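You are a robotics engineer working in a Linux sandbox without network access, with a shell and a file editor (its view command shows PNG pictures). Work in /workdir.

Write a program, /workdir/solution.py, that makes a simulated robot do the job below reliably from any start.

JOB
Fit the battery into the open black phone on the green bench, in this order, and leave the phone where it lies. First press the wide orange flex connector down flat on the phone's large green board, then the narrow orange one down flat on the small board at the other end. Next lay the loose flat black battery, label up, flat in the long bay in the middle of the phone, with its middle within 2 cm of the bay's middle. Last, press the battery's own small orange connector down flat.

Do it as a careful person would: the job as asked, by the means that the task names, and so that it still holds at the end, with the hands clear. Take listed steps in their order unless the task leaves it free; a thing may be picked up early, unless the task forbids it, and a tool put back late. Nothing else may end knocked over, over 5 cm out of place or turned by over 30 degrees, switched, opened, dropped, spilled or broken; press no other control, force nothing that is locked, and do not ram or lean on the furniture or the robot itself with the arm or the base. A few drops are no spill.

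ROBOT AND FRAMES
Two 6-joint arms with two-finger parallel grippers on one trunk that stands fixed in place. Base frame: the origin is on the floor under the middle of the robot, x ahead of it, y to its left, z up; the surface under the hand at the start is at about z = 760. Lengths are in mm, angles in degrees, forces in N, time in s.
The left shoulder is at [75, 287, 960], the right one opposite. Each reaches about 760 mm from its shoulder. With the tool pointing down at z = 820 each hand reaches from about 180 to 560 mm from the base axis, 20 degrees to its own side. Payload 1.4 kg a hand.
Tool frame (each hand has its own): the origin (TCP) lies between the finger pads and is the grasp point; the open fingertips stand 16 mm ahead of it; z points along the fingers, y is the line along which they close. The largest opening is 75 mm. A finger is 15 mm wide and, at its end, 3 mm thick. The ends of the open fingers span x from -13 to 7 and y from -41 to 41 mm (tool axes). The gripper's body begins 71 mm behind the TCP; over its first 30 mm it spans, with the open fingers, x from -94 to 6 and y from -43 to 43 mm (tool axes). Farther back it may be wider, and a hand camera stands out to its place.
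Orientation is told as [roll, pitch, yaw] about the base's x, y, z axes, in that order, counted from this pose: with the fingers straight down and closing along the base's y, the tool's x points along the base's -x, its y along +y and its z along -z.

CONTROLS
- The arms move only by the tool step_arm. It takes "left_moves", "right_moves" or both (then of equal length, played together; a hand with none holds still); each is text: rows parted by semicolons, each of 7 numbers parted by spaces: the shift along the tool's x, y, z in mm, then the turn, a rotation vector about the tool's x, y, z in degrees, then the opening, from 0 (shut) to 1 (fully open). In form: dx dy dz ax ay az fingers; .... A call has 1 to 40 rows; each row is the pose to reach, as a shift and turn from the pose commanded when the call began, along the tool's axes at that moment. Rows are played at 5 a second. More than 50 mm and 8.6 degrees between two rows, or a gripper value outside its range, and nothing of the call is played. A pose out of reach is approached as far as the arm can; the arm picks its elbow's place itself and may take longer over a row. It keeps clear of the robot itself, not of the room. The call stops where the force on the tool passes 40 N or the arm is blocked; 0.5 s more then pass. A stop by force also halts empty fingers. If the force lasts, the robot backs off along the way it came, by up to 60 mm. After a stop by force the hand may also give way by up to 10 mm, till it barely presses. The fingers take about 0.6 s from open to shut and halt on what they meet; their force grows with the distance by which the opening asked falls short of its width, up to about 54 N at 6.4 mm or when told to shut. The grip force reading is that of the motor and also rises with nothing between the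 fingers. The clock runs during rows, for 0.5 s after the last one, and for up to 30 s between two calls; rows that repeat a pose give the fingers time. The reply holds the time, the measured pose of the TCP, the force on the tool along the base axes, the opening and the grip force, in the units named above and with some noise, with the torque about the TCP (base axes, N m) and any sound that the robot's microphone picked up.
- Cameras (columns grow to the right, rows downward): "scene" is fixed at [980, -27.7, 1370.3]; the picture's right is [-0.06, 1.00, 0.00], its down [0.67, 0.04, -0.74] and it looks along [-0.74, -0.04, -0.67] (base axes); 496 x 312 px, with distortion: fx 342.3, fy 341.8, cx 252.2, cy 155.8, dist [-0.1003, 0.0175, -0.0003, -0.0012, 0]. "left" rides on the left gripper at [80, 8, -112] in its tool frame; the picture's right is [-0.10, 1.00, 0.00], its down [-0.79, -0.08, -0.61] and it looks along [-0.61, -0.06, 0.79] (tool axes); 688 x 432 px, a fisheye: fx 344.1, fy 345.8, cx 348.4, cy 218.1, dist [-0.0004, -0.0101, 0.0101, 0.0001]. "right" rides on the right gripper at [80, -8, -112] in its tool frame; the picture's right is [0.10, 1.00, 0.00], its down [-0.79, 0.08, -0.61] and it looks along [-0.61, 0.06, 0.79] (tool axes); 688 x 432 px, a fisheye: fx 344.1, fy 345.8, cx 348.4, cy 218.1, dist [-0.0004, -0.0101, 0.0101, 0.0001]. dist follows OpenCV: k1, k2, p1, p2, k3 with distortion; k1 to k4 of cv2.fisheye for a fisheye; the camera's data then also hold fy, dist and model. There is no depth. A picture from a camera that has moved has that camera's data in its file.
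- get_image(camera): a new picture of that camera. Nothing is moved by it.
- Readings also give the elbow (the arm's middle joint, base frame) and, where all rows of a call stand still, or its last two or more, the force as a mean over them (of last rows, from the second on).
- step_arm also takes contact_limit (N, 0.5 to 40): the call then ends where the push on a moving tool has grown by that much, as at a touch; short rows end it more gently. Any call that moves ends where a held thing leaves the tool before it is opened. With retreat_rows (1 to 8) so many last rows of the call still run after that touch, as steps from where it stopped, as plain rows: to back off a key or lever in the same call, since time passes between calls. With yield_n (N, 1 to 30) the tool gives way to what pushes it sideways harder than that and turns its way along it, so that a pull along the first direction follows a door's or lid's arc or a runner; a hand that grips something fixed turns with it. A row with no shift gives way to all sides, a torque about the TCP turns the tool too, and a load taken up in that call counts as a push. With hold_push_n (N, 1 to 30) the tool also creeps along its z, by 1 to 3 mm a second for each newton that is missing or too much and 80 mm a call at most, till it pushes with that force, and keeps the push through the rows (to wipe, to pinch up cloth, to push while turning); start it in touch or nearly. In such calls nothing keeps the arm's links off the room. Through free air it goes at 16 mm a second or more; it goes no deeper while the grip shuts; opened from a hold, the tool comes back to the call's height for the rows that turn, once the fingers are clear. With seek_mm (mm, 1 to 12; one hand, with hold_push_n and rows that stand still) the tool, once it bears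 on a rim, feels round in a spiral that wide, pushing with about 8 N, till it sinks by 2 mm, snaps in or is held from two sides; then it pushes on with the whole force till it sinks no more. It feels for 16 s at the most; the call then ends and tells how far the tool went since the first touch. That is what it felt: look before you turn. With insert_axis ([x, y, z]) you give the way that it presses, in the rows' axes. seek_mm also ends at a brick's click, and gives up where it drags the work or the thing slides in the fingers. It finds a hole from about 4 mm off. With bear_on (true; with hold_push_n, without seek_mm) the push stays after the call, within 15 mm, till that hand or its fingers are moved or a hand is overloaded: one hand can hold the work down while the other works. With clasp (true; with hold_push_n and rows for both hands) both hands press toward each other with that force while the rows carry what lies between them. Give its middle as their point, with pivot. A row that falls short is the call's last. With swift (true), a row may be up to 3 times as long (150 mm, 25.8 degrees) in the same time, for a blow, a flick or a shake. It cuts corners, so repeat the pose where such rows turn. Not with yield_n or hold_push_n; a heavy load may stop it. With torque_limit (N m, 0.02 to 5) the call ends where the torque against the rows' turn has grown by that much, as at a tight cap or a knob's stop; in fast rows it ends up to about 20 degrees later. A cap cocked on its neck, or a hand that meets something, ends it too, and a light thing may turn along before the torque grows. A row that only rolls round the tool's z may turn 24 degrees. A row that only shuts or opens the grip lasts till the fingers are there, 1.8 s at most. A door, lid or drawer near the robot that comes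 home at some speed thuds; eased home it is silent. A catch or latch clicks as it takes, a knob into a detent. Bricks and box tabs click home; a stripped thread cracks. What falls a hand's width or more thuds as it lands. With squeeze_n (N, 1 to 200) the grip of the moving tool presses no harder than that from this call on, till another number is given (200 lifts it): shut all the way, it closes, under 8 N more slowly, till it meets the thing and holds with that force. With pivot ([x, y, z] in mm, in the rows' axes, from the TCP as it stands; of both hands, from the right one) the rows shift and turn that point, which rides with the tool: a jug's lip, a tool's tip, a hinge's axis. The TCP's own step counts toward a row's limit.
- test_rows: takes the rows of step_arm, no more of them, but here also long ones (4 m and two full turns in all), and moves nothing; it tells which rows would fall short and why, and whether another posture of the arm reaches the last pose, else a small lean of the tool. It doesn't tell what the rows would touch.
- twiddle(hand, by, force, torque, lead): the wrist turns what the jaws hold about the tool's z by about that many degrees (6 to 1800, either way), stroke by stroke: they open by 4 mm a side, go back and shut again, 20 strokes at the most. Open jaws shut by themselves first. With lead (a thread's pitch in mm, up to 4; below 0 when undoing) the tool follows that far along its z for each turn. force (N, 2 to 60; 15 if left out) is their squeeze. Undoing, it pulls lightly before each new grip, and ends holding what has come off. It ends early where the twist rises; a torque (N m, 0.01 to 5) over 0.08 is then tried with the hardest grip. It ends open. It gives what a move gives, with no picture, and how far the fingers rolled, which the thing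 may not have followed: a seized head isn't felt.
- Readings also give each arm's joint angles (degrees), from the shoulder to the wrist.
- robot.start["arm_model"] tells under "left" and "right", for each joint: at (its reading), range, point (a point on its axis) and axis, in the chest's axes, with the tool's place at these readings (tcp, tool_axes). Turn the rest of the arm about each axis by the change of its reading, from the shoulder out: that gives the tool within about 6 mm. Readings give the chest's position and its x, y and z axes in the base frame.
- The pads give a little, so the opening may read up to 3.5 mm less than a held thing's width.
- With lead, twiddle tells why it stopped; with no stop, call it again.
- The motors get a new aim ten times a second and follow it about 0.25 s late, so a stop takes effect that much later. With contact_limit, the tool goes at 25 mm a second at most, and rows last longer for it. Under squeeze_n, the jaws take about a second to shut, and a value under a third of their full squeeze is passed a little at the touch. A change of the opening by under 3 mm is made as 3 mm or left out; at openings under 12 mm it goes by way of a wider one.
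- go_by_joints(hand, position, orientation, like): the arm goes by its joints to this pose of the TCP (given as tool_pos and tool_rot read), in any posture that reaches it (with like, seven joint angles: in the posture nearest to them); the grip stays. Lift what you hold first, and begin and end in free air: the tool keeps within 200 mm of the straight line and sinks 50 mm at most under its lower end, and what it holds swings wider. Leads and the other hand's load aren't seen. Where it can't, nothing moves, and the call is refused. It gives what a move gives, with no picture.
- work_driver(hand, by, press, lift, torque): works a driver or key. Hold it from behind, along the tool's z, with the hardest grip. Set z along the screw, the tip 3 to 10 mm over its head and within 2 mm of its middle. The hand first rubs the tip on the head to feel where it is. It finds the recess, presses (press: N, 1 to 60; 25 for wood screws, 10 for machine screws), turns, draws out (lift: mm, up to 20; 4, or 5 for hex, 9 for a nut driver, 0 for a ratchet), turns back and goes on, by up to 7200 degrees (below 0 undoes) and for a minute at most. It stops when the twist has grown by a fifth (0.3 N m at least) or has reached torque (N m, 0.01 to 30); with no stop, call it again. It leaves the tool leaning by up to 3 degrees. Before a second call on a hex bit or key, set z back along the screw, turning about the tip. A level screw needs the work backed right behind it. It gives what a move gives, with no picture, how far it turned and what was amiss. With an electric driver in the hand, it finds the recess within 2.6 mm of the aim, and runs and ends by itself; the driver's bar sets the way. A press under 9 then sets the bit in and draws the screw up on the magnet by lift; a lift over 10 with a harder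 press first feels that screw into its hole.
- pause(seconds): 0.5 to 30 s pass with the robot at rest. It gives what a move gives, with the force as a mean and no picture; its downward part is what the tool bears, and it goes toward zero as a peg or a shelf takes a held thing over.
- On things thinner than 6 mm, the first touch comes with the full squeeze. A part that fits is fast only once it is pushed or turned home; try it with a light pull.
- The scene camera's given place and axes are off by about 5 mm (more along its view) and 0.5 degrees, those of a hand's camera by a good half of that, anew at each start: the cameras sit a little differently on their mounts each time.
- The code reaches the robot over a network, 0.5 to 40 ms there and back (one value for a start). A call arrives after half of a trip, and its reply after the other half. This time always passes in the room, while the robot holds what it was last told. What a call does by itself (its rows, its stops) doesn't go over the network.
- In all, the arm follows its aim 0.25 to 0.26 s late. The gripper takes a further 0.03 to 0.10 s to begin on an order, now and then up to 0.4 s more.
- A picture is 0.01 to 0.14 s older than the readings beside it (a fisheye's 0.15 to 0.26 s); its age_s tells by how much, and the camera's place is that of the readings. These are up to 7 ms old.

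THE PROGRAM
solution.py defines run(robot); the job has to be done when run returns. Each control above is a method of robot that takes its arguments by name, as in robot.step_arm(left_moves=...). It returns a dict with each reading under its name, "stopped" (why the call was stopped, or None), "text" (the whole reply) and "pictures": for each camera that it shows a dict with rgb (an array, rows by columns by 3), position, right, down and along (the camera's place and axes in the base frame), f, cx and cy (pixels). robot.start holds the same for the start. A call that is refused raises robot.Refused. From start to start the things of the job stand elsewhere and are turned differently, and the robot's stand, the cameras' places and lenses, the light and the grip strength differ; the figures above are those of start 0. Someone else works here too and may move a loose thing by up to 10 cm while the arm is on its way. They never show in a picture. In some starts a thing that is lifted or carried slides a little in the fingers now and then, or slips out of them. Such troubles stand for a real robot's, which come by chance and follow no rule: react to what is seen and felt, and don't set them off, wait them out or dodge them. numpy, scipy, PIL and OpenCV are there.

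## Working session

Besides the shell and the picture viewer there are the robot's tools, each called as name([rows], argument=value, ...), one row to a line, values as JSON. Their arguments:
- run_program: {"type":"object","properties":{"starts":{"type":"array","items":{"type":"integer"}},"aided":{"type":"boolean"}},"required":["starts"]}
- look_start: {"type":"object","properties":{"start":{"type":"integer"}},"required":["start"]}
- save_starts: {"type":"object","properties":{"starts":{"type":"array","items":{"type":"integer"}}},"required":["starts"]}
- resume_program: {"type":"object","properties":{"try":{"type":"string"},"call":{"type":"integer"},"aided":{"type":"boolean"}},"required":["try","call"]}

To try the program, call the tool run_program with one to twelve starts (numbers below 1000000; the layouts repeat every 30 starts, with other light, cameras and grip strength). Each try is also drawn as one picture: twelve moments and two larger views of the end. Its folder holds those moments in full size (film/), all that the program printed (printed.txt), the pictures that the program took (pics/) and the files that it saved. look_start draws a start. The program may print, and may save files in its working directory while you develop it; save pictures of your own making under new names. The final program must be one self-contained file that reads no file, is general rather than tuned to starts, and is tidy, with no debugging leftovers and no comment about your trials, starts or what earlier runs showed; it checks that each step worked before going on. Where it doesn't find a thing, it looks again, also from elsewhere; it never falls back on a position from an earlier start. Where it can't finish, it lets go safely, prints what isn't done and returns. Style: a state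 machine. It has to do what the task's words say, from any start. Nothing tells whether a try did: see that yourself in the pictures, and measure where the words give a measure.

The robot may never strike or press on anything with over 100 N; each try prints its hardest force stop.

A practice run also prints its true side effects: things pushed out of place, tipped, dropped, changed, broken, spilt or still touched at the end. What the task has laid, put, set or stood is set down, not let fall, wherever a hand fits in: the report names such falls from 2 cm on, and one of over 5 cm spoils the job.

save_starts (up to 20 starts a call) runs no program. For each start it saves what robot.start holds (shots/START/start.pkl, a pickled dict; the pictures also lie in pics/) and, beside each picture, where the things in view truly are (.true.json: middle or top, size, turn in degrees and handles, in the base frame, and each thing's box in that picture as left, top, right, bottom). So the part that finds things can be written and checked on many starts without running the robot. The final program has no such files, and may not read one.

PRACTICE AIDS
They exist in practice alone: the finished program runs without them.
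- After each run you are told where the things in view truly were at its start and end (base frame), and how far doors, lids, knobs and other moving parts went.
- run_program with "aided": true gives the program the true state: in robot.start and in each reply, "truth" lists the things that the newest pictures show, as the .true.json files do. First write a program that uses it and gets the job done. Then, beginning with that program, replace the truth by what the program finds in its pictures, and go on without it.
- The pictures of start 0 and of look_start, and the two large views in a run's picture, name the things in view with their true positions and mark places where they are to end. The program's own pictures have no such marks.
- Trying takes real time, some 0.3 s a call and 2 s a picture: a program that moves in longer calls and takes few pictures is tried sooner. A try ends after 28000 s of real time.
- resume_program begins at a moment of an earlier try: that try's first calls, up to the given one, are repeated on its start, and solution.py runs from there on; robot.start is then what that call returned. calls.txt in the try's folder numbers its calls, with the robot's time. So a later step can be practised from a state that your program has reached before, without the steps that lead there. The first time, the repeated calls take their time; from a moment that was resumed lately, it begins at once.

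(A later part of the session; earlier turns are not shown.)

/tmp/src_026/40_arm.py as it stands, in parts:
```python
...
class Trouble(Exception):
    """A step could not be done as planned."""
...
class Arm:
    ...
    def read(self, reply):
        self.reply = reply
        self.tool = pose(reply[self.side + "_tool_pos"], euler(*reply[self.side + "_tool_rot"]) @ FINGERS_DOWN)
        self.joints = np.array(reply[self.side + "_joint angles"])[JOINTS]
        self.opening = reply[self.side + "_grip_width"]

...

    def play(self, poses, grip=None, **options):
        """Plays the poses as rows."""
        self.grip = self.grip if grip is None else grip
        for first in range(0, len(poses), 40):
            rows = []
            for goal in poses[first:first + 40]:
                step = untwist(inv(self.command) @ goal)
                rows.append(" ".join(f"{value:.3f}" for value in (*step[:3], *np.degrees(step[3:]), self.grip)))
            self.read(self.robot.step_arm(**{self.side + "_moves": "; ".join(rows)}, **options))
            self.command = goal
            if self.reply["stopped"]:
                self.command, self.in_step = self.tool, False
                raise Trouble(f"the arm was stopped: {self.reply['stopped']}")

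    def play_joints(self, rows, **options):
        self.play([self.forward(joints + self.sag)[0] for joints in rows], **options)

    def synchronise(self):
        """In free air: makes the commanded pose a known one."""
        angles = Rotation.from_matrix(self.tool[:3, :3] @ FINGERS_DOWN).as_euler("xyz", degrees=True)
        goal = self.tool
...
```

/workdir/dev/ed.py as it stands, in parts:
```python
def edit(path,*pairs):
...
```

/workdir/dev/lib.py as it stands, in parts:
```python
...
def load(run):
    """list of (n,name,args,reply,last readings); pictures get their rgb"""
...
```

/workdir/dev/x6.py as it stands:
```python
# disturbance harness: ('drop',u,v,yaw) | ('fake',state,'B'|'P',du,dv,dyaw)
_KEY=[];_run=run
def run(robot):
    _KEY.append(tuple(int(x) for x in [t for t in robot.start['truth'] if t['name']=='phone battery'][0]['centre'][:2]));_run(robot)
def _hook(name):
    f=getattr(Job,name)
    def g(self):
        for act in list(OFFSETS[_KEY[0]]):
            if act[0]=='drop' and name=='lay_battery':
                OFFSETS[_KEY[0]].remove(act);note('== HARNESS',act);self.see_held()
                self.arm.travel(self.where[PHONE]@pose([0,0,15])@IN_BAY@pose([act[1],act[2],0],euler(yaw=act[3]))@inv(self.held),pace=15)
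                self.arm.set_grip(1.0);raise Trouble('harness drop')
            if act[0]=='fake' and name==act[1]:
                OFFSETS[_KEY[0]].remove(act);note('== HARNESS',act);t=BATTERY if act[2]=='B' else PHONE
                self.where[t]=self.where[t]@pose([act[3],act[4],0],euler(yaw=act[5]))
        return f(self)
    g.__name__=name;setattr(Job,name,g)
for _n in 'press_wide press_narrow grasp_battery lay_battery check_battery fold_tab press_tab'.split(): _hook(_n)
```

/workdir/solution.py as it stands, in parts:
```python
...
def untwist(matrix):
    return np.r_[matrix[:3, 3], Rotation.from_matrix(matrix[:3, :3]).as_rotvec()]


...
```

```bash
cd /workdir; cat src/30_vision.py src/50_eye.py; cat dev/log.py dev/dist.sh dev/build.sh dev/y1.py dev/ts.sh
```

```text
# ---------------------------------------------------------------- finding and fitting


class Fit:
    """A pose in the camera's frame, with the share and the number of outline points that bear it out."""

    def __init__(self, seen, share=0.0, count=0):
        self.seen, self.share, self.count = seen, share, count


def edge_peaks(picture, pixels, normals, contrast, reach):
    """Along each normal: how strongly the colour changes in the expected way, and where exactly."""
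    offsets = np.arange(-reach - 1.0, reach + 1.01, 0.5)
    line = pixels[:, None] + offsets[None, :, None] * normals[:, None]
    along = normals[:, None, ::-1] * [1, -1]
    profile = sum(picture.sample(line + shift * along) for shift in (-1.5, -0.5, 0.5, 1.5)) / 4
    change = profile[:, 2:] - profile[:, :-2]
    strength = np.einsum("ntc,nc->nt", change, contrast)
    likeness = strength / (norm(change, axis=2) + 1e-3)
    before, here, after = strength[:, :-2], strength[:, 1:-1], strength[:, 2:]
    is_peak = (here >= before) & (here > after) & (here > 2.5) & (likeness[:, 1:-1] > 0.45)
    is_peak &= picture.sample(line, picture.free)[:, 2:-2] > 250
    places = offsets[2:-2] + 0.25 * (before - after) / np.minimum(before - 2 * here + after, -1e-6) * is_peak
    return np.where(is_peak, here * likeness[:, 1:-1], 0.0), places


def fit_edges(picture, model, guess, reach=8.0, leeway=(20, 20, 20, 0.15, 0.15, 0.15)):
    """Moves the model from the guessed pose until its outlines lie on the picture's edges."""
    seen, prior = guess, np.diag(1 / np.square(leeway))
    for window in (reach, max(reach / 2, 3.0), 3.0, 2.5):
        points, along, outward, contrast = model.outline(seen)
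        pixels = picture.project(apply(seen, points))
        tangents = picture.project(apply(seen, points + 0.1 * along)) - pixels
        normals = tangents[:, ::-1] * [1, -1] / (norm(tangents, axis=1)[:, None] + 1e-9)
        outside = picture.project(apply(seen, points + 0.1 * outward)) - pixels
        normals *= np.sign(np.sum(normals * outside, 1))[:, None]
        shown = picture.sample(pixels[:, None], picture.free)[:, 0] > 250
        if shown.sum() < 12:
            return Fit(guess)
        points, pixels, normals = points[shown], pixels[shown], normals[shown]
        strength, places = edge_peaks(picture, pixels, normals, contrast[shown], window)
        steps = np.diag([1e-2] * 3 + [1e-4] * 3)
        slopes = np.stack([np.sum(normals * (picture.project(apply(seen @ twist(step), points)) - pixels), 1)
                           / step.sum() for step in steps], 1)
        drift, move, rows = untwist(inv(guess) @ seen), np.zeros(6), np.arange(len(points))
        for width in np.geomspace(window * 0.7, max(window / 6, 0.5), 6):
            misses = places - (slopes @ move)[:, None]
            best = np.argmax(strength * np.exp(-0.5 * (misses / (width + 0.5)) ** 2), 1)
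            miss, found = misses[rows, best], strength[rows, best]
            weights = found / (found + 8) / (1 + (miss / width) ** 2) ** 2 / (0.3 + width / 2) ** 2
            normal_matrix = slopes.T @ (slopes * weights[:, None]) + prior
            move = move + np.linalg.solve(normal_matrix, slopes.T @ (weights * miss) - prior @ (drift + move))
        seen = seen @ twist(move)
    agree = (found > 4) & (np.abs(miss) < 0.9)
    return Fit(seen, agree.mean(), int(agree.sum()))


def search(picture, model, level, span, step, count):
    """The likeliest poses of a thing that lies on a level plane within `span` of the origin of `level`,
    which is the plane's frame as seen from the camera. Gives (likeness, pose in the camera) pairs."""
    size = int((span + norm(model.radius)) / step)
    axis = np.arange(-size, size + 1) * step
    fine = np.arange(-size * 2, size * 2 + 1) * step / 2
    x, y = np.meshgrid(fine, fine)
    pixels = picture.project(apply(level, np.stack([x, y, np.full_like(x, model.height)], -1)))
    view = cv2.pyrDown(picture.sample(pixels))
    free = np.float32(picture.sample(pixels, picture.free)[::2, ::2] > 250)
    view = np.sqrt(view) * free[..., None]
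    energy = np.sum(view * view, 2)
    top = np.sqrt(cv2.GaussianBlur(model.top_view, (0, 0), 0.7 * step / model.STEP))
    half = int(norm(model.radius) / step)
    x, y = np.meshgrid(axis[size - half:size + half + 1], axis[size - half:size + half + 1])

    def slide(image, kernel):
        return cv2.matchTemplate(image, kernel, cv2.TM_CCORR)

    best, best_heading = -1.0, 0
    for angle in range(0, 360, 6):
        local = np.float32((np.stack([x, y], -1) @ euler(yaw=angle)[:2, :2] - model.low) / model.STEP)
        inside = cv2.remap(np.ones(top.shape[:2], np.float32), local, None, cv2.INTER_NEAREST)
        pattern = cv2.remap(top, local, None, cv2.INTER_LINEAR, borderMode=cv2.BORDER_REPLICATE) * inside[..., None]
        area = np.maximum(slide(free, inside), 1.0)
        view_sum = np.stack([slide(view[..., c], inside) for c in range(3)], -1)
        pattern_sum = np.stack([slide(free, pattern[..., c]) for c in range(3)], -1)
        cross = slide(view, pattern) - np.sum(view_sum * pattern_sum, 2) / area
        view_spread = slide(energy, inside) - np.sum(view_sum ** 2, 2) / area
        pattern_spread = slide(free, np.sum(pattern ** 2, 2)) - np.sum(pattern_sum ** 2, 2) / area
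        likeness = cross / np.sqrt((np.maximum(view_spread, 0) + area) * (np.maximum(pattern_spread, 0) + area))
        likeness *= np.minimum(area / inside.sum() / 0.7, 1.0)
        best_heading = np.where(likeness > best, angle, best_heading)
        best = np.maximum(best, likeness)
    found = []
    for _ in range(count):
        row, column = np.unravel_index(np.argmax(best), best.shape)
        place = pose([axis[column + half], axis[row + half], 0], euler(yaw=best_heading[row, column]))
        found.append((float(best[row, column]), level @ place))
        cv2.circle(best, (int(column), int(row)), int(20 / step), -1.0, -1)
    return found
# ---------------------------------------------------------------- the hand's camera

FINGER_PARTS = [[(6.5, 2.0, 16), (6.5, -0.4, 16), (-6.5, -0.4, 16), (8, 6.5, -12), (8, -0.4, -12), (-33, 0, -12)],
                [(8, 6.5, -12), (8, -0.4, -12), (-33, 0, -12), (8, 12, -26), (8, 0, -26), (-46, 0, -26)],
                [(8, 12, -26), (8, 0, -26), (-46, 0, -26), (9, 27, -56), (9, 27, -70), (9, 0, -70), (-80, 0, -62)]]
GRIPPER_BODY = [(x, y, z) for x, z in ((6, -66), (30, -105)) for y in (-62, 62)]


class Eye:
    """The camera on a hand. Poses of things are kept in the base frame as the arm's readings make it appear,
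    so each new look takes up the error of the readings near the present posture."""

    def __init__(self, arm):
        self.arm = arm
        self.mount = inv(arm.tool) @ Picture(arm.robot.start["pictures"][arm.side]).camera

    def camera(self):
        return self.arm.tool @ self.mount

    def snap(self):
        return Picture(self.arm.robot.get_image(camera=self.arm.side)["pictures"][self.arm.side])

    def look(self):
        """A picture in which the gripper is masked out."""
        picture, tool = self.snap(), inv(self.mount)
        parts = [(np.array(part) + [0, self.arm.opening / 2, 0]) * [1, side, 1]
                 for part in FINGER_PARTS for side in (-1, 1)]
        for part in parts + [GRIPPER_BODY]:
            picture.free &= ~picture.shadow(apply(tool, part), 2)
        return picture

    def calibrate(self):
        """Finds where the camera truly sits from the outline of the open fingers."""
        picture, tool = self.snap(), inv(self.mount)
        fits = [fit_edges(picture, Fingers(self.arm.opening), pose([0, 0, depth]) @ tool, 14,
                          (4, 4, 4, 0.006, 0.006, 0.006)) for depth in (0, -5, 5)]
        best = max(fits, key=lambda fit: fit.count)
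        if best.share > 0.7:
            self.mount = inv(best.seen)
        return best.share > 0.7

    def follow(self, picture, model, expected, sure=False):
        """The pose of a thing near its expected one, or None. With `sure`, its tilt is already well known."""
        guess = inv(self.camera()) @ expected
        leeway = (10, 10, 5, 0.015, 0.015, 0.05) if sure else (20, 20, 20, 0.06, 0.06, 0.1)
        best = fit_edges(picture, model, guess, 6 if sure else 10, leeway)
        if best.share < 0.78:
            shifts = [pose(shift) for shift in product((-7, 0, 7), (-4, 0, 4), (-4, 4))]
            fits = [best] + [fit_edges(picture, model, guess @ shift, 10, leeway) for shift in shifts]
            best = max(fits, key=lambda fit: fit.count)
        return self.camera() @ best.seen if best.share > 0.55 and best.count > 30 else None

    def find(self, picture, model, level, span):
        """The pose of a thing that lies within `span` of the origin of the plane `level`, or None."""
        step = 2.0 if span < 150 else 2.5
        fits = [fit_edges(picture, model, guess, 12)
                for _, guess in search(picture, model, inv(self.camera()) @ level, span, step, 4)]
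        fits = [fit for fit in fits if fit.share > 0.6 and fit.count > 50
                and slope(inv(level) @ self.camera() @ fit.seen) < 20]
        return self.camera() @ max(fits, key=lambda fit: fit.count * fit.share).seen if fits else None
import pickle
np.set_printoptions(suppress=True,precision=1,linewidth=200)
def show(T):
    v=untwist(T); return ' '.join('%.1f'%x for x in np.r_[v[:3],np.degrees(v[3:])])
_out=open('trace.txt','w')
def note(*a): print(*a,file=_out,flush=True)
class Log:
    def __init__(s,robot):
        s.r=robot;s.start=robot.start;s.Refused=robot.Refused;s.n=0;s.truth={};s.f=open('log.pkl','wb');s.keep('start',{},robot.start)
    def keep(s,name,k,r):
        for t in r.get('truth') or []: s.truth[t['name']]=t
        r=dict(r);r['pictures']={c:{a:b for a,b in p.items() if a!='rgb'} for c,p in (r.get('pictures') or {}).items()}
        pickle.dump((s.n,name,k,r),s.f);s.f.flush()
        if r.get('heard'): note('   [%d] heard %s'%(s.n,r['heard']),r.get('right_ft_force'))
        if r.get('stopped'): note('   [%d] STOPPED %s'%(s.n,r['stopped']))
        if 'out of reach' in r.get('text',''): note('   [%d] OUT OF REACH'%s.n)
    def __getattr__(s,name):
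        def f(**k):
            r=getattr(s.r,name)(**k);s.n+=1;s.keep(name,k,r);return r
        return f
    def tr(s):
        t=s.truth;g=lambda k:(t[k].get('now') if 'now' in t[k] else '%d,%d,%d y%d t%d'%(*t[k]['centre'],t[k].get('yaw'),t[k].get('tilt'))) if k in t else '-'
        return ' | '.join(str(g(k)) for k in['wide flex connector','narrow flex connector','battery connector','open black phone','phone battery']) if t else ''
def _wrap(cls,name,after=None,before=None):
    f=getattr(cls,name)
    def g(s,*a,**k):
        if before: before(s,*a)
        r=f(s,*a,**k)
        if after: after(s,r,*a)
        return r
    g.__name__=name;setattr(cls,name,g)
_J=[]
_last=[];_fe=fit_edges
def fit_edges(*a,**k):
    r=_fe(*a,**k);_last.append(r);del _last[:-30];return r
def _pick(s,r,*a):
    if r is not None: s.fit=min(_last,key=lambda f:norm((s.camera()@f.seen-r)))
_wrap(Eye,'follow',_pick);_wrap(Eye,'find',_pick)
def _upd(s,r,thing,*a):
    t=apply(inv(s.where[thing])@s.arm.tool,TIP);rel=inv(s.where[thing])@s.arm.tool@pose(rotation=FINGERS_DOWN)
    x=''
    if thing is PHONE and s.where[BATTERY] is not None and s.on_phone(): x='bay: '+show(inv(IN_BAY)@inv(s.where[PHONE])@s.where[BATTERY])
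    note('  %d %s tip %s lean %s sh %.2f n %d %s'%(s.robot.n,'P' if thing is PHONE else 'B',t,Rotation.from_matrix(rel[:3,:3]).as_euler('xyz',degrees=True),s.eye.fit.share,s.eye.fit.count,x))
_wrap(Job,'update',_upd)
_fits=open('fits.pkl','wb')
def _keepfit(s,r,thing,*a):
    pickle.dump(dict(n=s.robot.n,thing='P' if thing is PHONE else 'B',seen=s.eye.fit.seen,share=s.eye.fit.share,count=s.eye.fit.count,free=np.packbits(s.picture.free>0),mount=s.eye.mount,held=s.held is not None,on=thing is BATTERY and s.on_phone(),done=s.done,truth=dict(s.robot.truth)),_fits);_fits.flush()
_wrap(Job,'update',_keepfit)
_wrap(Flap,'angle',lambda s,r,*a:note('  angle','wide' if s is WIDE else 'narrow' if s is NARROW else 'tab',r,_J[0].robot.tr()))
_wrap(Eye,'calibrate',lambda s,r:note('  calibrate',r,s.mount[:3,3]))
_wrap(Eye,'find',lambda s,r,p,m,*a:note('  %d find'%s.arm.robot.n,'P' if m is PHONE else 'B',None if r is None else show(r)+' sh %.2f n %d'%(s.fit.share,s.fit.count)))
for _n in [n for n in vars(Job) if n.split('_')[0] in('make','fold','put','find','press','grasp','lay','check','nudge','drag','recover','withdraw','inspect','calibrate') and n not in('press_flat','press_on')]:
    _wrap(Job,_n,before=lambda s,*a,n=_n:note('%d == %s'%(s.robot.n,n),s.robot.tr(),'open %.1f'%s.arm.opening))
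def run(robot):
    j=Job(Log(robot));_J.append(j);j.run();note('end',j.robot.n,j.robot.tr(),j.done)
#!/bin/bash
# mis.sh "{start:(u,v,yaw),...}"
cd /workdir; python3 - "$1" > dev/_off.py <<'P'
import sys;sys.path.insert(0,'dev');import kin
print('OFFSETS=',{tuple(int(x) for x in kin.truth(s%30)['phone battery']['centre'][:2]):o for s,o in eval(sys.argv[1]).items()})
P
dev/build.sh dev/log.py dev/_off.py dev/x6.py
#!/bin/bash
cd /workdir; : > solution.py
for f in src/[0-9]*.py "$@"; do cat $f >> solution.py; printf '\n\n' >> solution.py; done
python3 - <<'P'
import re
s=open('/workdir/solution.py').read()
s=re.sub(r'\n{4,}','\n\n\n',s).rstrip()+'\n'
open('/workdir/solution.py','w').write(s)
compile(s,'s','exec')
P
exec(open('dev/lib.py').read())
R=Replay(sys.argv[1]);a,b=int(sys.argv[2]),int(sys.argv[3])
for n,name,k,r,last in R.L[a:b]:
    if name=='step_arm':
        R.A.read(r);print(n,R.A.joints,apply(R.A.tool,TIP),r['right_ft_force'],r['clock'])
    elif name=='get_image': print(n,'look',r['pictures'].get('right',{}).get('age_s'),r.get('clock'))
#!/bin/bash
# compact trace from a pattern on
cd /workdir; for d in runs/$1*; do echo "## $d"; sed -n "/${2:-== lay_battery}/,\$p" $d/trace.txt | grep -E "${3:-==|bay:|STOP|find|OFFS|angle|^end}" | sed -E 's/lean \[[^]]*\] //; s/ sh [0-9.]+ n [0-9]+//; s/ +/ /g; s/open [0-9.]+$//; s/P tip \[[^]]* ([-0-9.]+) ?\]/z\1/' | cut -c1-110 | awk '/bay:/{sub(/bay: /,"");printf "%s;",$0;p=1;next}{if(p)print "";p=0;print}'; done
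```

```bash
cd /workdir; ls runs/027_start1; cat runs/027_start1/printed.txt | tail -30; tail -40 runs/027_start1/calls.txt | cut -c1-260
```

```text
calls.txt
film
film.png
fits.pkl
log.pkl
pics
printed.txt
solution.py
trace.txt
Trouble at lay_battery: the phone is not where it was.
Trouble at put_back: row 1 steps farther than a row can; nothing moved.
Trouble at put_back: row 1 steps farther than a row can; nothing moved.
Trouble at put_back: row 1 steps farther than a row can; nothing moved.
Trouble at find_phone: row 1 steps farther than a row can; nothing moved.
Trouble at recover: row 1 steps farther than a row can; nothing moved.
Trouble while withdrawing: row 1 steps farther than a row can; nothing moved.
Not done: lay the battery in the bay; press the battery connector.
50 60.7 s get_image
51 62.2 s step_arm
52 63.5 s step_arm
53 63.5 s get_image
54 64.9 s step_arm
55 64.9 s get_image
56 66.9 s step_arm
57 68.0 s step_arm
58 69.1 s step_arm
59 70.2 s step_arm
60 71.4 s step_arm
61 72.9 s step_arm
62 74.2 s step_arm
63 74.2 s get_image
64 75.6 s step_arm
65 79.1 s step_arm
66 79.1 s get_image
67 82.2 s step_arm
68 82.2 s get_image
69 83.7 s step_arm
70 85.3 s step_arm
71 86.6 s step_arm
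72 86.6 s get_image
73 88.0 s step_arm
74 88.0 s get_image
75 90.1 s step_arm
76 90.1 s get_image
77 92.9 s step_arm
78 92.9 s get_image
79 94.5 s step_arm
80 94.6 s get_image
81 99.7 s step_arm
82 99.8 s get_image
83 101.5 s step_arm
84 102.6 s step_arm
85 103.8 s step_arm
86 105.0 s step_arm
87 108.7 s step_arm
88 110.2 s step_arm
89 111.4 s step_arm
```

```bash
cd /workdir; tail -25 runs/027_start1/trace.txt | cut -c1-220; python3 dev/y1.py 027_start1 75 92; python3 - <<'P'
import pickle
f=open('/workdir/runs/027_start1/log.pkl','rb')
L=[]
while True:
    try:L.append(pickle.load(f))
    except EOFError:break
for n,name,k,r in L[79:]:
    if name=='step_arm':
        rows=k['right_moves'].split(';')
        print(n,len(rows),rows[0],'|',rows[-1]); print('   ',r['right_tool_pos'],r['right_tool_rot'],r['right_joint angles'],r['stopped']); print('    ',r['text'][:300].replace('\n',' '))
P
```

```text
66 == grasp_battery 1.3 | 1.4 | 55.0 | 366,-97,766 y-136 t0 | 478,6,762 y-135 t0 open 74.6
  68 B tip [ 1.3  2.1 50.4] lean [ -0.3 -20.3  -0.2] sh 0.96 n 241 
  72 B tip [-1.3 -1.2 13.5] lean [ -0.  -19.8   0.1] sh 0.94 n 236 
  74 B tip [-4.1  0.4 12.2] lean [  0.4 -19.2  -0.2] sh 0.95 n 238 
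  76 B tip [-3.4  0.3  1. ] lean [  0.3 -20.3  -0.1] sh 0.93 n 233 
  78 B tip [-2.7 -0.   1.1] lean [  0.1 -20.5  -0. ] sh 0.94 n 208 
== HARNESS ('fake', 'lay_battery', 'P', -60, 170, 0)
79 == lay_battery 1.3 | 1.4 | 55.0 | 366,-97,766 y-136 t0 | 477,5,783 y-135 t1 open 62.0
  80 B tip [-2.7 -0.   1.1] lean [  0.1 -20.5  -0. ] sh 0.87 n 194 
   [81] OUT OF REACH
  82 B tip [-2.3  0.   0.9] lean [  0.  -20.5  -0.1] sh 0.93 n 136 
  82 find P None
82 == recover 1.3 | 1.4 | 55.0 | 366,-97,766 y-136 t0 | 236,-35,781 y-135 t2 open 62.0
83 == put_back 1.3 | 1.4 | 55.0 | 366,-97,766 y-136 t0 | 274,-25,793 y-135 t1 open 62.0
83 == recover 1.3 | 1.4 | 55.0 | 366,-97,766 y-136 t0 | 274,-25,793 y-135 t1 open 62.0
84 == put_back 1.3 | 1.4 | 54.9 | 366,-97,766 y-136 t0 | 312,-16,804 y-135 t1 open 62.0
84 == recover 1.3 | 1.4 | 54.9 | 366,-97,766 y-136 t0 | 312,-16,804 y-135 t1 open 62.0
85 == put_back 1.3 | 1.4 | 54.9 | 366,-97,766 y-136 t0 | 351,-5,818 y-135 t3 open 62.0
85 == recover 1.3 | 1.4 | 54.9 | 366,-97,766 y-136 t0 | 351,-5,818 y-135 t3 open 62.0
86 == put_back 1.3 | 1.4 | 54.9 | 366,-97,766 y-136 t0 | 389,1,831 y-135 t3 open 62.0
   [89] OUT OF REACH
89 == find_phone 1.3 | 1.4 | 54.7 | 366,-97,766 y-136 t0 | 515,13,762 y-135 t0 open 75.0
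89 == recover 1.3 | 1.4 | 54.7 | 366,-97,766 y-136 t0 | 515,13,762 y-135 t0 open 75.0
89 == withdraw 1.3 | 1.4 | 54.7 | 366,-97,766 y-136 t0 | 515,13,762 y-135 t0 open 75.0
end 89 1.3 | 1.4 | 54.7 | 366,-97,766 y-136 t0 | 515,13,762 y-135 t0 2
75 look 0.193 None
76 [ 20.2  17.7 128.5  10.5  75.5 -26. ] [ 376.15 -158.09  788.21] [-3.1, -1.9, 0.5] 98.0
77 look 0.181 None
78 [ 20.3  16.6 128.   12.5  75.5 -26. ] [ 374.52 -157.8   794.9 ] [0.7, -0.3, -0.9] 99.8
79 look 0.178 None
80 [ 14.8  24.2 120.8  12.4  76.7 -21.9] [ 414.59 -181.75  780.69] [1.0, 0.5, -2.3] 101.6
81 look 0.208 None
82 [ 15.   25.6 121.1  10.2  76.7 -21.7] [ 416.8 -179.6  772.8] [4.0, 0.9, -3.3] 103.5
83 [ 15.   25.  121.1   9.7  76.7 -21.5] [ 420.59 -178.72  776.92] [-1.4, -0.1, -0.8] 105.0
84 look 0.191 None
85 [ 14.9  25.7 121.2   9.4  76.2 -21.8] [ 418.6  -178.14  772.02] [3.3, 0.1, -1.2] 106.6
86 [ 15.   25.7 121.2   8.8  76.2 -21.8] [ 420.99 -177.19  772.83] [1.9, 0.1, -1.2] 107.9
87 look 0.18 None
88 [ 15.   25.8 121.2   8.8  76.2 -21.8] [ 421.09 -177.39  772.83] [0.5, -0.8, -0.4] 109.5
89 [ 14.8  20.1 118.6  16.9  76.2 -21.8] [ 421.16 -177.88  811.73] [-0.6, 0.5, 0.3] 111.2
90 [ 19.4  37.   87.3  46.5  83.6 -20. ] [ 444.75 -161.36  820.49] [3.4, 0.5, 0.1] 113.9
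91 look 0.207 None
79 5 -10.974 -1.542 -14.105 0.235 -0.907 -0.005 0.000 |  -11.154 -0.643 -22.413 0.089 -0.065 -0.006 0.000
    [473.8, 14.4, 805.0] [-0.9, -24.2, 48.2] [36.9, 50.7, 0.0, 72.7, 32.7, 86.2, -10.3] None
     clock: 94.5 left_tool_pos: [248.8, 299.7, 1000.9] left_tool_rot: [0.3, 0.0, -0.1] left_ft_force: [-0.5, 0.0, 0.2] left_torque: [0.02, 0.01, -0.03] left_grip_width: 75.0 left_gripper_force: 0.1 left_joint angles: [0.3, -8.4, 0.0, 107.6, 80.8, 90.3, 0.2] left_elbow: [41.1, 300.0, 1221.0] right_tool_po
81 27 5.255 7.118 -2.214 0.064 -0.115 -0.026 0.000 |  202.810 187.779 -91.659 0.487 0.437 1.006 0.000
    [224.9, -19.3, 803.0] [-1.0, -23.9, 47.8] [61.1, 15.0, 0.0, 132.5, 9.4, 96.3, 12.2] None
     clock: 99.7 left_tool_pos: [248.8, 299.7, 1000.9] left_tool_rot: [0.3, 0.0, -0.1] left_ft_force: [-1.0, -0.2, -0.1] left_torque: [0.02, 0.0, 0.0] left_grip_width: 75.0 left_gripper_force: 0.0 left_joint angles: [0.3, -8.4, 0.0, 107.6, 80.8, 90.3, 0.2] left_elbow: [41.1, 300.0, 1221.0] right_tool_pos
83 3 -35.146 -23.507 2.928 -0.510 -0.462 -0.481 0.000 |  -29.348 -25.347 6.963 -0.314 0.383 -0.550 0.000
    [266.0, -12.1, 815.3] [-1.0, -24.8, 48.0] [55.5, 17.4, 0.0, 125.7, 12.3, 94.1, 6.8] None
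     clock: 101.5 left_tool_pos: [248.9, 299.7, 1000.9] left_tool_rot: [0.3, 0.0, 0.0] left_ft_force: [-1.1, 0.5, -0.6] left_torque: [0.01, -0.01, -0.02] left_grip_width: 75.0 left_gripper_force: 0.1 left_joint angles: [0.3, -8.4, 0.0, 107.6, 80.8, 90.3, 0.2] left_elbow: [41.1, 300.0, 1221.0] right_tool_
84 3 -41.031 -24.984 -1.973 -0.150 -1.759 -0.086 0.000 |  -35.112 -25.614 2.552 -0.074 -0.907 -0.171 0.000
    [305.3, -4.7, 826.1] [-0.8, -25.7, 48.1] [50.8, 20.7, 0.0, 118.3, 15.4, 92.0, 2.5] None
     clock: 102.6 left_tool_pos: [248.8, 299.7, 1001.0] left_tool_rot: [0.3, 0.0, -0.1] left_ft_force: [0.0, -0.3, -0.3] left_torque: [0.07, 0.03, -0.03] left_grip_width: 75.0 left_gripper_force: 0.0 left_joint angles: [0.3, -8.4, 0.0, 107.6, 80.8, 90.3, 0.2] left_elbow: [41.1, 300.0, 1221.0] right_tool_
85 3 -39.327 -22.955 -1.053 -0.349 -1.758 -0.202 0.000 |  -33.395 -24.226 3.963 -0.235 -0.904 -0.080 0.000
    [345.8, 4.9, 840.4] [-0.6, -27.2, 48.2] [47.0, 24.3, 0.0, 109.5, 18.9, 90.1, -1.0] None
     clock: 103.8 left_tool_pos: [248.8, 299.7, 1001.0] left_tool_rot: [0.3, 0.0, -0.1] left_ft_force: [0.3, 0.4, -0.1] left_torque: [0.04, 0.03, -0.05] left_grip_width: 75.0 left_gripper_force: 0.1 left_joint angles: [0.3, -8.4, 0.0, 107.6, 80.8, 90.3, 0.2] left_elbow: [41.1, 300.0, 1221.0] right_tool_p
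86 3 -42.968 -23.894 -3.268 -0.279 -2.357 -0.164 0.000 |  -37.008 -23.733 2.283 -0.238 -1.503 -0.075 0.000
    [383.5, 11.3, 853.4] [-0.7, -28.1, 48.4] [43.7, 28.5, 0.0, 100.1, 23.4, 88.4, -4.1] None
     clock: 105.0 left_tool_pos: [248.8, 299.8, 1001.0] left_tool_rot: [0.3, 0.0, 0.0] left_ft_force: [0.1, 0.4, 0.1] left_torque: [0.01, 0.01, 0.0] left_grip_width: 75.0 left_gripper_force: 0.0 left_joint angles: [0.3, -8.4, 0.0, 107.6, 80.8, 90.3, 0.2] left_elbow: [41.1, 300.0, 1221.0] right_tool_pos: 
87 16 -30.414 -32.055 18.679 -0.033 0.054 -0.053 0.000 |  -55.167 -87.844 98.956 0.372 2.496 -0.131 0.000
    [512.7, 22.8, 791.2] [-0.8, -25.2, 48.3] [35.0, 60.5, 0.0, 57.5, 37.2, 85.2, -12.0] None
     clock: 108.7 left_tool_pos: [248.8, 299.7, 1001.0] left_tool_rot: [0.3, 0.0, 0.0] left_ft_force: [0.0, 1.4, 0.2] left_torque: [0.05, 0.0, 0.02] left_grip_width: 75.0 left_gripper_force: 0.2 left_joint angles: [0.3, -8.4, 0.0, 107.6, 80.8, 90.3, 0.2] left_elbow: [41.1, 300.0, 1221.0] right_tool_pos: 
88 4 0.000 0.000 0.000 -0.000 -0.000 0.000 1.000 |  0.000 0.000 0.000 -0.000 -0.000 0.000 1.000
    [513.5, 23.4, 791.5] [-0.9, -25.4, 48.3] [35.0, 60.6, 0.0, 57.5, 36.9, 85.2, -12.0] None
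     clock: 110.2 left_tool_pos: [248.8, 299.7, 1001.0] left_tool_rot: [0.3, 0.0, 0.0] left_ft_force: [-0.7, -0.1, -0.1] left_mean force: [-0.35, 0.07, -0.05] left_torque: [0.02, 0.0, 0.04] left_grip_width: 75.0 left_gripper_force: 0.0 left_joint angles: [0.3, -8.4, 0.0, 107.6, 80.8, 90.3, 0.2] left_elbo
89 6 -41.090 -24.552 -6.396 0.095 -1.526 -0.122 1.000 |  -45.371 -24.391 -22.718 -0.097 -0.700 0.010 1.000
    [557.8, 38.5, 841.5] [-1.5, -29.5, 48.9] [33.5, 74.9, 0.0, 18.9, 57.3, 83.9, -13.4] None
     clock: 111.4 left_tool_pos: [248.8, 299.7, 1001.0] left_tool_rot: [0.3, 0.0, 0.0] left_ft_force: [-0.4, 0.1, -0.2] left_torque: [0.04, 0.02, -0.02] left_grip_width: 75.0 left_gripper_force: 0.2 left_joint angles: [0.3, -8.4, 0.0, 107.6, 80.8, 90.3, 0.2] left_elbow: [41.1, 300.0, 1221.0] right_tool_p
```

```bash
cd /workdir; python3 - <<'P'
import pickle,glob,re
def load(p):
    f=open(p,'rb');L=[]
    while True:
        try:L.append(pickle.load(f))
        except EOFError:break
    return L
L=load('/workdir/runs/027_start1/log.pkl')
for n,name,k,r in L:
    if n in (81,89): print(n,list(r.keys()),'\n',r['text'][600:],'\n')
import os
for p in sorted(glob.glob('runs/*/trace.txt')):
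    t=open(p).read()
    if 'OUT OF REACH' in t: print(p,re.findall(r'\[(\d+)\] OUT OF',t))
P
```

```text
81 ['stopped', 'text', 'clock', 'left_tool_pos', 'left_tool_rot', 'left_ft_force', 'left_torque', 'left_grip_width', 'left_gripper_force', 'left_joint angles', 'left_elbow', 'right_tool_pos', 'right_tool_rot', 'right_ft_force', 'right_torque', 'right_grip_width', 'right_gripper_force', 'right_joint angles', 'right_elbow', 'right hand out of reach, approached as far as the arm can', "right joints allow a turn about the tool's z of", 'chest position', 'chest axes', 'truth', 'pictures'] 
 approached as far as the arm can: row 23 (row 23: the arm would meet the robot's body; short by 13.0 mm and 0.0 degrees)
right joints allow a turn about the tool's z of: [90.0, 0.0]
chest position: [0.0, -0.1, 960.0]
chest axes: [[1.0, 0.0, 0.0], [0.0, 1.0, 0.0], [0.0, 0.0, 1.0]] 

89 ['stopped', 'text', 'clock', 'left_tool_pos', 'left_tool_rot', 'left_ft_force', 'left_torque', 'left_grip_width', 'left_gripper_force', 'left_joint angles', 'left_elbow', 'right_tool_pos', 'right_tool_rot', 'right_ft_force', 'right_torque', 'right_grip_width', 'right_gripper_force', 'right_joint angles', 'right_elbow', 'right hand out of reach, approached as far as the arm can', "right joints allow a turn about the tool's z of", 'chest position', 'chest axes', 'truth', 'pictures'] 
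 h, approached as far as the arm can: row 3 (row 3: the arm is stretched; short by 8.0 mm and 0.0 degrees)
right joints allow a turn about the tool's z of: [0.0, -100.0]
chest position: [0.0, -0.1, 960.0]
chest axes: [[1.0, 0.0, 0.0], [0.0, 1.0, 0.0], [0.0, 0.0, 1.0]] 

runs/027_start1/trace.txt ['81', '89']
```

```bash
cd /workdir; cat dev/ed.py; cat dev/dist.sh; cat dev/mis.sh | head -3; ls dev/x6.py dev/z*.py; cat dev/z5.py | head -60
```

```text
def edit(path,*pairs):
    s=open(path).read()
    for a,b in pairs:
        if isinstance(a,tuple):
            i=s.index(a[0]);j=s.index(a[1],i);s=s[:i]+b+s[j:]
        else:
            assert s.count(a)==1,(a,s.count(a));s=s.replace(a,b)
    open(path,'w').write(s)
#!/bin/bash
# mis.sh "{start:(u,v,yaw),...}"
cd /workdir; python3 - "$1" > dev/_off.py <<'P'
import sys;sys.path.insert(0,'dev');import kin
print('OFFSETS=',{tuple(int(x) for x in kin.truth(s%30)['phone battery']['centre'][:2]):o for s,o in eval(sys.argv[1]).items()})
P
dev/build.sh dev/log.py dev/_off.py dev/x6.py
#!/bin/bash
# mis.sh "{start:(u,v,yaw),...}"
cd /workdir; python3 - "$1" > dev/_off.py <<'P'
dev/x6.py
dev/z1.py
dev/z2.py
dev/z3.py
dev/z4.py
dev/z5.py
exec(open('dev/lib.py').read())
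import inspect
src=open('src/20_model.py').read();i=src.index('    def angle(');j=src.index('\n\nWIDE')
exec('class _F:\n'+src[i:j].replace('return angles[np.argmax(scores)] if max(scores) > 0.7 else None','return angles[np.argmax(scores)],max(scores)'))
out={}
for r in [os.path.basename(r) for p in sys.argv[1:] for r in sorted(glob.glob('runs/%s*'%p))]:
    T=open('runs/%s/trace.txt'%r).read().split('\n');F={d['n']:d for d in fits(r)}
    for a,b in zip(T,T[1:]):
        if b.startswith('  angle'):
            d=F[int(a.split()[0])];f=WIDE if 'wide' in b else NARROW if 'narrow' in b else TAB
            out.setdefault(b.split()[1],[]).append(_F.angle(f,d['pic'],d['seen'])[1])
for k,v in out.items(): print(k,np.sort(v).round(1))
```

```bash
cd /workdir; diff dev/dist.sh dev/mis.sh; ls -la dev/*.sh; sed -n '/^def run(robot):/,$p' runs/027_start1/solution.py | sed -n '/OFFSETS/,$p'; echo ------; cat dev/x6.py
```

```text
7c7
< dev/build.sh dev/log.py dev/_off.py dev/x6.py
---
> dev/build.sh dev/log.py dev/_off.py dev/x5.py
-rwxr-xr-x 1 agent agent 306 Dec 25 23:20 dev/build.sh
-rwxr-xr-x 1 agent agent 317 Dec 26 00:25 dev/dist.sh
-rwxr-xr-x 1 agent agent 317 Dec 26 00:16 dev/mis.sh
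-rwxr-xr-x 1 agent agent 286 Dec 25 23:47 dev/tr.sh
-rwxr-xr-x 1 agent agent 421 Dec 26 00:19 dev/ts.sh
OFFSETS= {(478, 6): [('fake', 'lay_battery', 'P', -60, 170, 0)], (525, 14): [('drop', 10, -6, -6), ('fake', 'fold_tab', 'B', 8, 8, 5)], (531, 91): [('drop', 33, 4, 0)], (513, 31): [('drop', 58, -8, 12)], (563, -27): [('fake', 'lay_battery', 'P', -20, 50, 10)]}


# disturbance harness: ('drop',u,v,yaw) | ('fake',state,'B'|'P',du,dv,dyaw)
_KEY=[];_run=run
def run(robot):
    _KEY.append(tuple(int(x) for x in [t for t in robot.start['truth'] if t['name']=='phone battery'][0]['centre'][:2]));_run(robot)
def _hook(name):
    f=getattr(Job,name)
    def g(self):
        for act in list(OFFSETS[_KEY[0]]):
            if act[0]=='drop' and name=='lay_battery':
                OFFSETS[_KEY[0]].remove(act);note('== HARNESS',act);self.see_held()
                self.arm.travel(self.where[PHONE]@pose([0,0,15])@IN_BAY@pose([act[1],act[2],0],euler(yaw=act[3]))@inv(self.held),pace=15)
                self.arm.set_grip(1.0);raise Trouble('harness drop')
            if act[0]=='fake' and name==act[1]:
                OFFSETS[_KEY[0]].remove(act);note('== HARNESS',act);t=BATTERY if act[2]=='B' else PHONE
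                self.where[t]=self.where[t]@pose([act[3],act[4],0],euler(yaw=act[5]))
        return f(self)
    g.__name__=name;setattr(Job,name,g)
for _n in 'press_wide press_narrow grasp_battery lay_battery check_battery fold_tab press_tab'.split(): _hook(_n)
------
# disturbance harness: ('drop',u,v,yaw) | ('fake',state,'B'|'P',du,dv,dyaw)
_KEY=[];_run=run
def run(robot):
    _KEY.append(tuple(int(x) for x in [t for t in robot.start['truth'] if t['name']=='phone battery'][0]['centre'][:2]));_run(robot)
def _hook(name):
    f=getattr(Job,name)
    def g(self):
        for act in list(OFFSETS[_KEY[0]]):
            if act[0]=='drop' and name=='lay_battery':
                OFFSETS[_KEY[0]].remove(act);note('== HARNESS',act);self.see_held()
                self.arm.travel(self.where[PHONE]@pose([0,0,15])@IN_BAY@pose([act[1],act[2],0],euler(yaw=act[3]))@inv(self.held),pace=15)
                self.arm.set_grip(1.0);raise Trouble('harness drop')
            if act[0]=='fake' and name==act[1]:
                OFFSETS[_KEY[0]].remove(act);note('== HARNESS',act);t=BATTERY if act[2]=='B' else PHONE
                self.where[t]=self.where[t]@pose([act[3],act[4],0],euler(yaw=act[5]))
        return f(self)
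    g.__name__=name;setattr(Job,name,g)
for _n in 'press_wide press_narrow grasp_battery lay_battery check_battery fold_tab press_tab'.split(): _hook(_n)
```

```bash
cd /workdir; python3 - <<'P'
import sys;sys.path.insert(0,'dev');from ed import edit
edit('src/40_arm.py',(('    def play(self, poses','    def play_joints'),'''    def play(self, poses, grip=None, **options):
        """Plays the poses as rows. After a call that ends early, the commanded pose is no longer known."""
        self.grip = self.grip if grip is None else grip
        for first in range(0, len(poses), 40):
            rows = []
            for goal in poses[first:first + 40]:
                step = untwist(inv(self.command) @ goal)
                rows.append(" ".join(f"{value:.3f}" for value in (*step[:3], *np.degrees(step[3:]), self.grip)))
            try:
                self.read(self.robot.step_arm(**{self.side + "_moves": "; ".join(rows)}, **options))
                short = f"{self.side} hand out of reach" in self.reply["text"]
                failure = "a row fell short" if short else self.reply["stopped"]
            except self.robot.Refused as refusal:
                failure = str(refusal)
            if failure:
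                self.command, self.in_step = self.tool, False
                raise Trouble(f"a move ended early ({failure})")
            self.command = goal

'''))
P
dev/dist.sh "{1:[('fake','lay_battery','P',-60,170,0)],6:[('fake','lay_battery','P',-140,20,0)]}"; tail -3 solution.py
```

```text
        return f(self)
    g.__name__=name;setattr(Job,name,g)
for _n in 'press_wide press_narrow grasp_battery lay_battery check_battery fold_tab press_tab'.split(): _hook(_n)
```

run_program(starts=[1,6], aided=true)

```text
start 1: the program ran to its end; ended at 236 s after 179 calls; force stops 0; side effects: phone battery doesn't lie flat; picture: runs/028_start1/film.png
truly, at the start (base frame, mm): wide flex connector middle [394.0, -71.0, 770.0], turned to 24.1 degrees (shut 0.0, open 100.0); narrow flex connector middle [326.0, -148.0, 770.0], turned to 22.0 degrees (shut 0.0, open 100.0); phone battery middle [478.0, 6.0, 762.0], turned -135.0 degrees; open black phone middle [367.0, -96.0, 766.0], turned -136.0 degrees; battery connector middle [528.0, 23.0, 769.0], turned to 55.0 degrees (shut 0.0, open 100.0); front camera module middle [332.0, -189.0, 762.0], turned -135.0 degrees; charging board middle [311.0, -141.0, 767.0], turned -136.0 degrees; packed screen guard middle [369.0, -94.0, 761.0], turned -136.0 degrees; insulating tape roll middle [270.0, -296.0, 768.0], turned -135.0 degrees; station power switch middle [521.0, -96.0, 859.0], turned to -11.0 degrees (shut -11.0, open 11.0); main board middle [407.0, -57.0, 768.0], turned -138.0 degrees; pry stick middle [273.0, -332.0, 762.0], turned -29.0 degrees; air dial middle [513.0, -92.0, 800.0], turned to 135.0 degrees (shut 0.0, open 270.0); antenna lead middle [180.0, -192.0, 761.0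]; screw tray middle [197.0, -345.0, 769.0], turned -135.0 degrees; back cover middle [520.0, -322.0, 761.0], turned -132.0 degrees
truly, at the end (base frame, mm): wide flex connector middle [394.0, -71.0, 768.0], turned to 1.3 degrees (shut 0.0, open 100.0); narrow flex connector middle [326.0, -149.0, 768.0], turned to 1.5 degrees (shut 0.0, open 100.0); phone battery middle [411.0, -8.0, 770.0], turned -137.0 degrees; open black phone middle [366.0, -96.0, 766.0], turned -136.0 degrees; battery connector middle [462.0, 8.0, 768.0], turned to 54.6 degrees (shut 0.0, open 100.0); main board middle [407.0, -58.0, 767.0], turned -138.0 degrees; station power switch middle [521.0, -96.0, 859.0], turned to -11.0 degrees (shut -11.0, open 11.0); air dial middle [513.0, -92.0, 800.0], turned to 135.0 degrees (shut 0.0, open 270.0); packed screen guard middle [369.0, -94.0, 761.0], turned -137.0 degrees; heat dial middle [548.0, -57.0, 800.0], turned to 135.0 degrees (shut 0.0, open 270.0); charging board middle [311.0, -141.0, 767.0], turned -136.0 degrees; USB plug middle [375.0, 223.0, 745.0], turned -47.0 degrees; hot air station middle [653.0, -141.0, 844.0], turned -135.0 degrees; spare socket switch middle [365.0, 317.0, 739.0], turned to -11.0 degrees (shut -11.0, open 11.0); charger socket switch middle [380.0, 301.0, 739.0], turned to 11.0 degrees (shut -11.0, open 11.0); phone charger middle [407.0, 253.0, 745.0], turned -47.0 degrees
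truly, parts that move: wide flex connector turns from 0 (shut) to 100 (open) degrees: 24.1 at the start, 1.2 to 24.1 on the way, 1.3 at the end; narrow flex connector turns from 0 (shut) to 100 (open) degrees: 22 at the start, 0.3 to 22 on the way, 1.5 at the end; battery connector turns from 0 (shut) to 100 (open) degrees: 55 at the start, 54.6 to 55 on the way, 54.6 at the end; station power switch turns from -11 (shut) to 11 (open) degrees: -11 at the start, -11 to -11 on the way, -11 at the end; air dial turns from 0 (shut) to 270 (open) degrees: 135 at the start, 135 to 135 on the way, 135 at the end; spare socket switch turns from -11 (shut) to 11 (open) degrees: -11 at the start, -11 to -11 on the way, -11 at the end; charger socket switch turns from -11 (shut) to 11 (open) degrees: 11 at the start, 11 to 11 on the way, 11 at the end; tweezer arm turns from 0 (shut) to 4 (open) degrees: -0 at the start, -0 to -0 on the way, -0 at the end
Trouble at lay_battery: a move ended early (a row fell short).
Trouble at lay_battery: a move ended early (a row fell short).
Trouble at lay_battery: a move ended early (a row fell short).
Trouble at lay_battery: a move ended early (a row fell short).
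Trouble at lay_battery: a move ended early (a row fell short).
Trouble at lay_battery: a move ended early (a row fell short).
Trouble at lay_battery: a move ended early (stopped in row 11 (right hand): the held thing left the tool; the commanded pose is now the measured one).
Giving up at lay_battery.
Not done: lay the battery in the bay; press the battery connector.

start 6: the program ran to its end; ended at 143 s after 119 calls; force stops 0; side effects: none; picture: runs/028_start6/film.png
truly, at the start (base frame, mm): wide flex connector middle [465.0, -71.0, 770.0], turned to 24.1 degrees (shut 0.0, open 100.0); narrow flex connector middle [397.0, -148.0, 770.0], turned to 22.0 degrees (shut 0.0, open 100.0); phone battery middle [525.0, 14.0, 762.0], turned -135.0 degrees; open black phone middle [437.0, -96.0, 766.0], turned -136.0 degrees; battery connector middle [575.0, 31.0, 769.0], turned to 55.0 degrees (shut 0.0, open 100.0); insulating tape roll middle [341.0, -296.0, 768.0], turned -135.0 degrees; front camera module middle [402.0, -189.0, 762.0], turned -135.0 degrees; pry stick middle [344.0, -332.0, 762.0], turned -29.0 degrees; charging board middle [382.0, -141.0, 767.0], turned -136.0 degrees; USB plug middle [446.0, 223.0, 745.0], turned -47.0 degrees; screw tray middle [268.0, -345.0, 769.0], turned -135.0 degrees; antenna lead middle [251.0, -192.0, 761.0]; phone charger middle [478.0, 253.0, 745.0], turned -47.0 degrees; cross-head precision screwdriver middle [335.0, -441.0, 767.0], turned -140.0 degrees; packed screen guard middle [440.0, -94.0, 761.0], turned -136.0 degrees; star precision screwdriver middle [358.0, -469.0, 767.0], turned -136.0 degrees
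truly, at the end (base frame, mm): wide flex connector middle [466.0, -70.0, 768.0], turned to 1.4 degrees (shut 0.0, open 100.0); narrow flex connector middle [398.0, -148.0, 768.0], turned to 1.5 degrees (shut 0.0, open 100.0); phone battery middle [427.0, -106.0, 769.0], turned -137.0 degrees; open black phone middle [439.0, -95.0, 766.0], turned -136.0 degrees; battery connector middle [480.0, -88.0, 769.0], turned to -0.0 degrees (shut 0.0, open 100.0); station power switch middle [591.0, -96.0, 859.0], turned to -11.0 degrees (shut -11.0, open 11.0); main board middle [479.0, -57.0, 767.0], turned -138.0 degrees; air dial middle [584.0, -92.0, 800.0], turned to 135.0 degrees (shut 0.0, open 270.0); packed screen guard middle [440.0, -94.0, 761.0], turned -136.0 degrees; heat dial middle [619.0, -57.0, 800.0], turned to 135.0 degrees (shut 0.0, open 270.0); charging board middle [383.0, -140.0, 767.0], turned -136.0 degrees; front camera module middle [402.0, -189.0, 762.0], turned -135.0 degrees; hot air station middle [723.0, -141.0, 844.0], turned -135.0 degrees; insulating tape roll middle [341.0, -296.0, 768.0], turned -135.0 degrees; antenna lead middle [251.0, -192.0, 761.0]; back cover middle [590.0, -322.0, 761.0], turned -132.0 degrees
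truly, parts that move: wide flex connector turns from 0 (shut) to 100 (open) degrees: 24.1 at the start, 1.2 to 24.1 on the way, 1.4 at the end; narrow flex connector turns from 0 (shut) to 100 (open) degrees: 22 at the start, 0.3 to 22 on the way, 1.5 at the end; battery connector turns from 0 (shut) to 100 (open) degrees: 55 at the start, -0 to 55 on the way, -0 at the end; tweezer arm turns from 0 (shut) to 4 (open) degrees: -0 at the start, -0 to -0 on the way, -0 at the end; station power switch turns from -11 (shut) to 11 (open) degrees: -11 at the start, -11 to -11 on the way, -11 at the end; air dial turns from 0 (shut) to 270 (open) degrees: 135 at the start, 135 to 135 on the way, 135 at the end; heat dial turns from 0 (shut) to 270 (open) degrees: 135 at the start, 135 to 135 on the way, 135 at the end; spare socket switch turns from -11 (shut) to 11 (open) degrees: -11 at the start, -11 to -11 on the way, -11 at the end
Trouble at lay_battery: the phone has moved.
The battery is fitted.
```

```bash
cd /workdir; grep -E "==|OUT|STOP|heard|^end" runs/028_start1/trace.txt | cut -c1-150 | tail -60
```

```text
0 == make_room 24.1 | 22.0 | 55.0 | 367,-96,766 y-136 t0 | 478,6,762 y-135 t0 open 75.0
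3 == find_phone 24.1 | 22.0 | 55.0 | 367,-96,766 y-136 t0 | 478,6,762 y-135 t0 open 75.0
7 == calibrate 24.1 | 22.0 | 55.0 | 367,-96,766 y-136 t0 | 478,6,762 y-135 t0 open 75.0
11 == press_wide 24.1 | 22.0 | 55.0 | 367,-96,766 y-136 t0 | 478,6,762 y-135 t0 open 75.0
   [24] heard snap [0.0, -0.4, 14.0]
41 == press_narrow 1.3 | 21.9 | 55.0 | 366,-96,766 y-136 t0 | 478,6,762 y-135 t0 open 0.0
56 == find_battery 1.3 | 1.5 | 55.0 | 366,-96,766 y-136 t0 | 478,6,762 y-135 t0 open 0.0
59 == grasp_battery 1.3 | 1.5 | 55.0 | 366,-96,766 y-136 t0 | 478,6,762 y-135 t0 open 74.6
== HARNESS ('fake', 'lay_battery', 'P', -60, 170, 0)
71 == lay_battery 1.3 | 1.5 | 55.0 | 366,-96,766 y-136 t0 | 477,4,782 y-135 t1 open 62.0
   [73] OUT OF REACH
73 == recover 1.3 | 1.5 | 55.0 | 366,-96,766 y-136 t0 | 235,-34,782 y-136 t2 open 62.0
75 == lay_battery 1.3 | 1.5 | 55.0 | 366,-96,766 y-136 t0 | 236,-31,794 y-136 t2 open 62.0
   [77] OUT OF REACH
77 == recover 1.3 | 1.5 | 54.9 | 366,-96,766 y-136 t0 | 233,-31,794 y-136 t2 open 62.0
79 == put_back 1.3 | 1.5 | 54.9 | 366,-96,766 y-136 t0 | 232,-32,802 y-136 t2 open 62.0
82 == find_battery 1.3 | 1.5 | 54.9 | 366,-96,766 y-136 t0 | 477,5,762 y-135 t0 open 75.0
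85 == grasp_battery 1.3 | 1.5 | 54.9 | 366,-96,766 y-136 t0 | 477,5,762 y-135 t0 open 75.0
97 == lay_battery 1.3 | 1.5 | 54.9 | 366,-96,766 y-136 t0 | 475,4,783 y-135 t1 open 62.0
   [99] OUT OF REACH
99 == recover 1.3 | 1.5 | 54.9 | 366,-96,766 y-136 t0 | 237,-35,782 y-136 t2 open 62.0
101 == lay_battery 1.3 | 1.5 | 54.9 | 366,-96,766 y-136 t0 | 238,-33,793 y-136 t2 open 62.0
   [103] OUT OF REACH
103 == recover 1.3 | 1.5 | 54.9 | 366,-96,766 y-136 t0 | 236,-33,792 y-136 t2 open 62.0
105 == put_back 1.3 | 1.5 | 54.9 | 366,-96,766 y-136 t0 | 236,-33,802 y-136 t2 open 62.0
108 == find_battery 1.3 | 1.5 | 54.8 | 366,-96,766 y-136 t0 | 474,4,762 y-135 t0 open 75.0
111 == grasp_battery 1.3 | 1.5 | 54.8 | 366,-96,766 y-136 t0 | 474,4,762 y-135 t0 open 75.0
128 == lay_battery 1.3 | 1.5 | 54.8 | 366,-96,766 y-136 t0 | 474,4,787 y-135 t0 open 62.0
   [130] OUT OF REACH
130 == recover 1.3 | 1.5 | 54.8 | 366,-96,766 y-136 t0 | 238,-34,783 y-136 t2 open 62.0
132 == lay_battery 1.3 | 1.5 | 54.8 | 366,-96,766 y-136 t0 | 239,-32,795 y-136 t2 open 62.0
   [134] OUT OF REACH
134 == recover 1.3 | 1.5 | 54.8 | 366,-96,766 y-136 t0 | 235,-33,794 y-136 t2 open 62.0
136 == put_back 1.3 | 1.5 | 54.8 | 366,-96,766 y-136 t0 | 236,-33,804 y-136 t2 open 62.0
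139 == find_battery 1.3 | 1.5 | 54.7 | 366,-96,766 y-136 t0 | 474,3,762 y-135 t0 open 75.0
142 == grasp_battery 1.3 | 1.5 | 54.7 | 366,-96,766 y-136 t0 | 474,3,762 y-135 t0 open 75.0
156 == lay_battery 1.3 | 1.5 | 54.7 | 366,-96,766 y-136 t0 | 472,2,783 y-135 t1 open 62.0
   [158] STOPPED stopped in row 11 (right hand): the held thing left the tool; the commanded pose is now the measured one
158 == recover 1.3 | 1.5 | 54.7 | 366,-96,766 y-136 t0 | 412,-6,770 y-137 t10 open 27.3
161 == find_battery 1.3 | 1.5 | 54.7 | 366,-96,766 y-136 t0 | 412,-6,770 y-137 t10 open 74.8
164 == grasp_battery 1.3 | 1.5 | 54.7 | 366,-96,766 y-136 t0 | 412,-6,770 y-137 t10 open 74.8
175 == withdraw 1.3 | 1.5 | 54.6 | 366,-96,766 y-136 t0 | 413,-6,793 y-137 t11 open 62.2
175 == put_back 1.3 | 1.5 | 54.6 | 366,-96,766 y-136 t0 | 413,-6,793 y-137 t11 open 62.2
end 179 1.3 | 1.5 | 54.6 | 366,-96,766 y-136 t0 | 411,-8,770 y-137 t11 2
```

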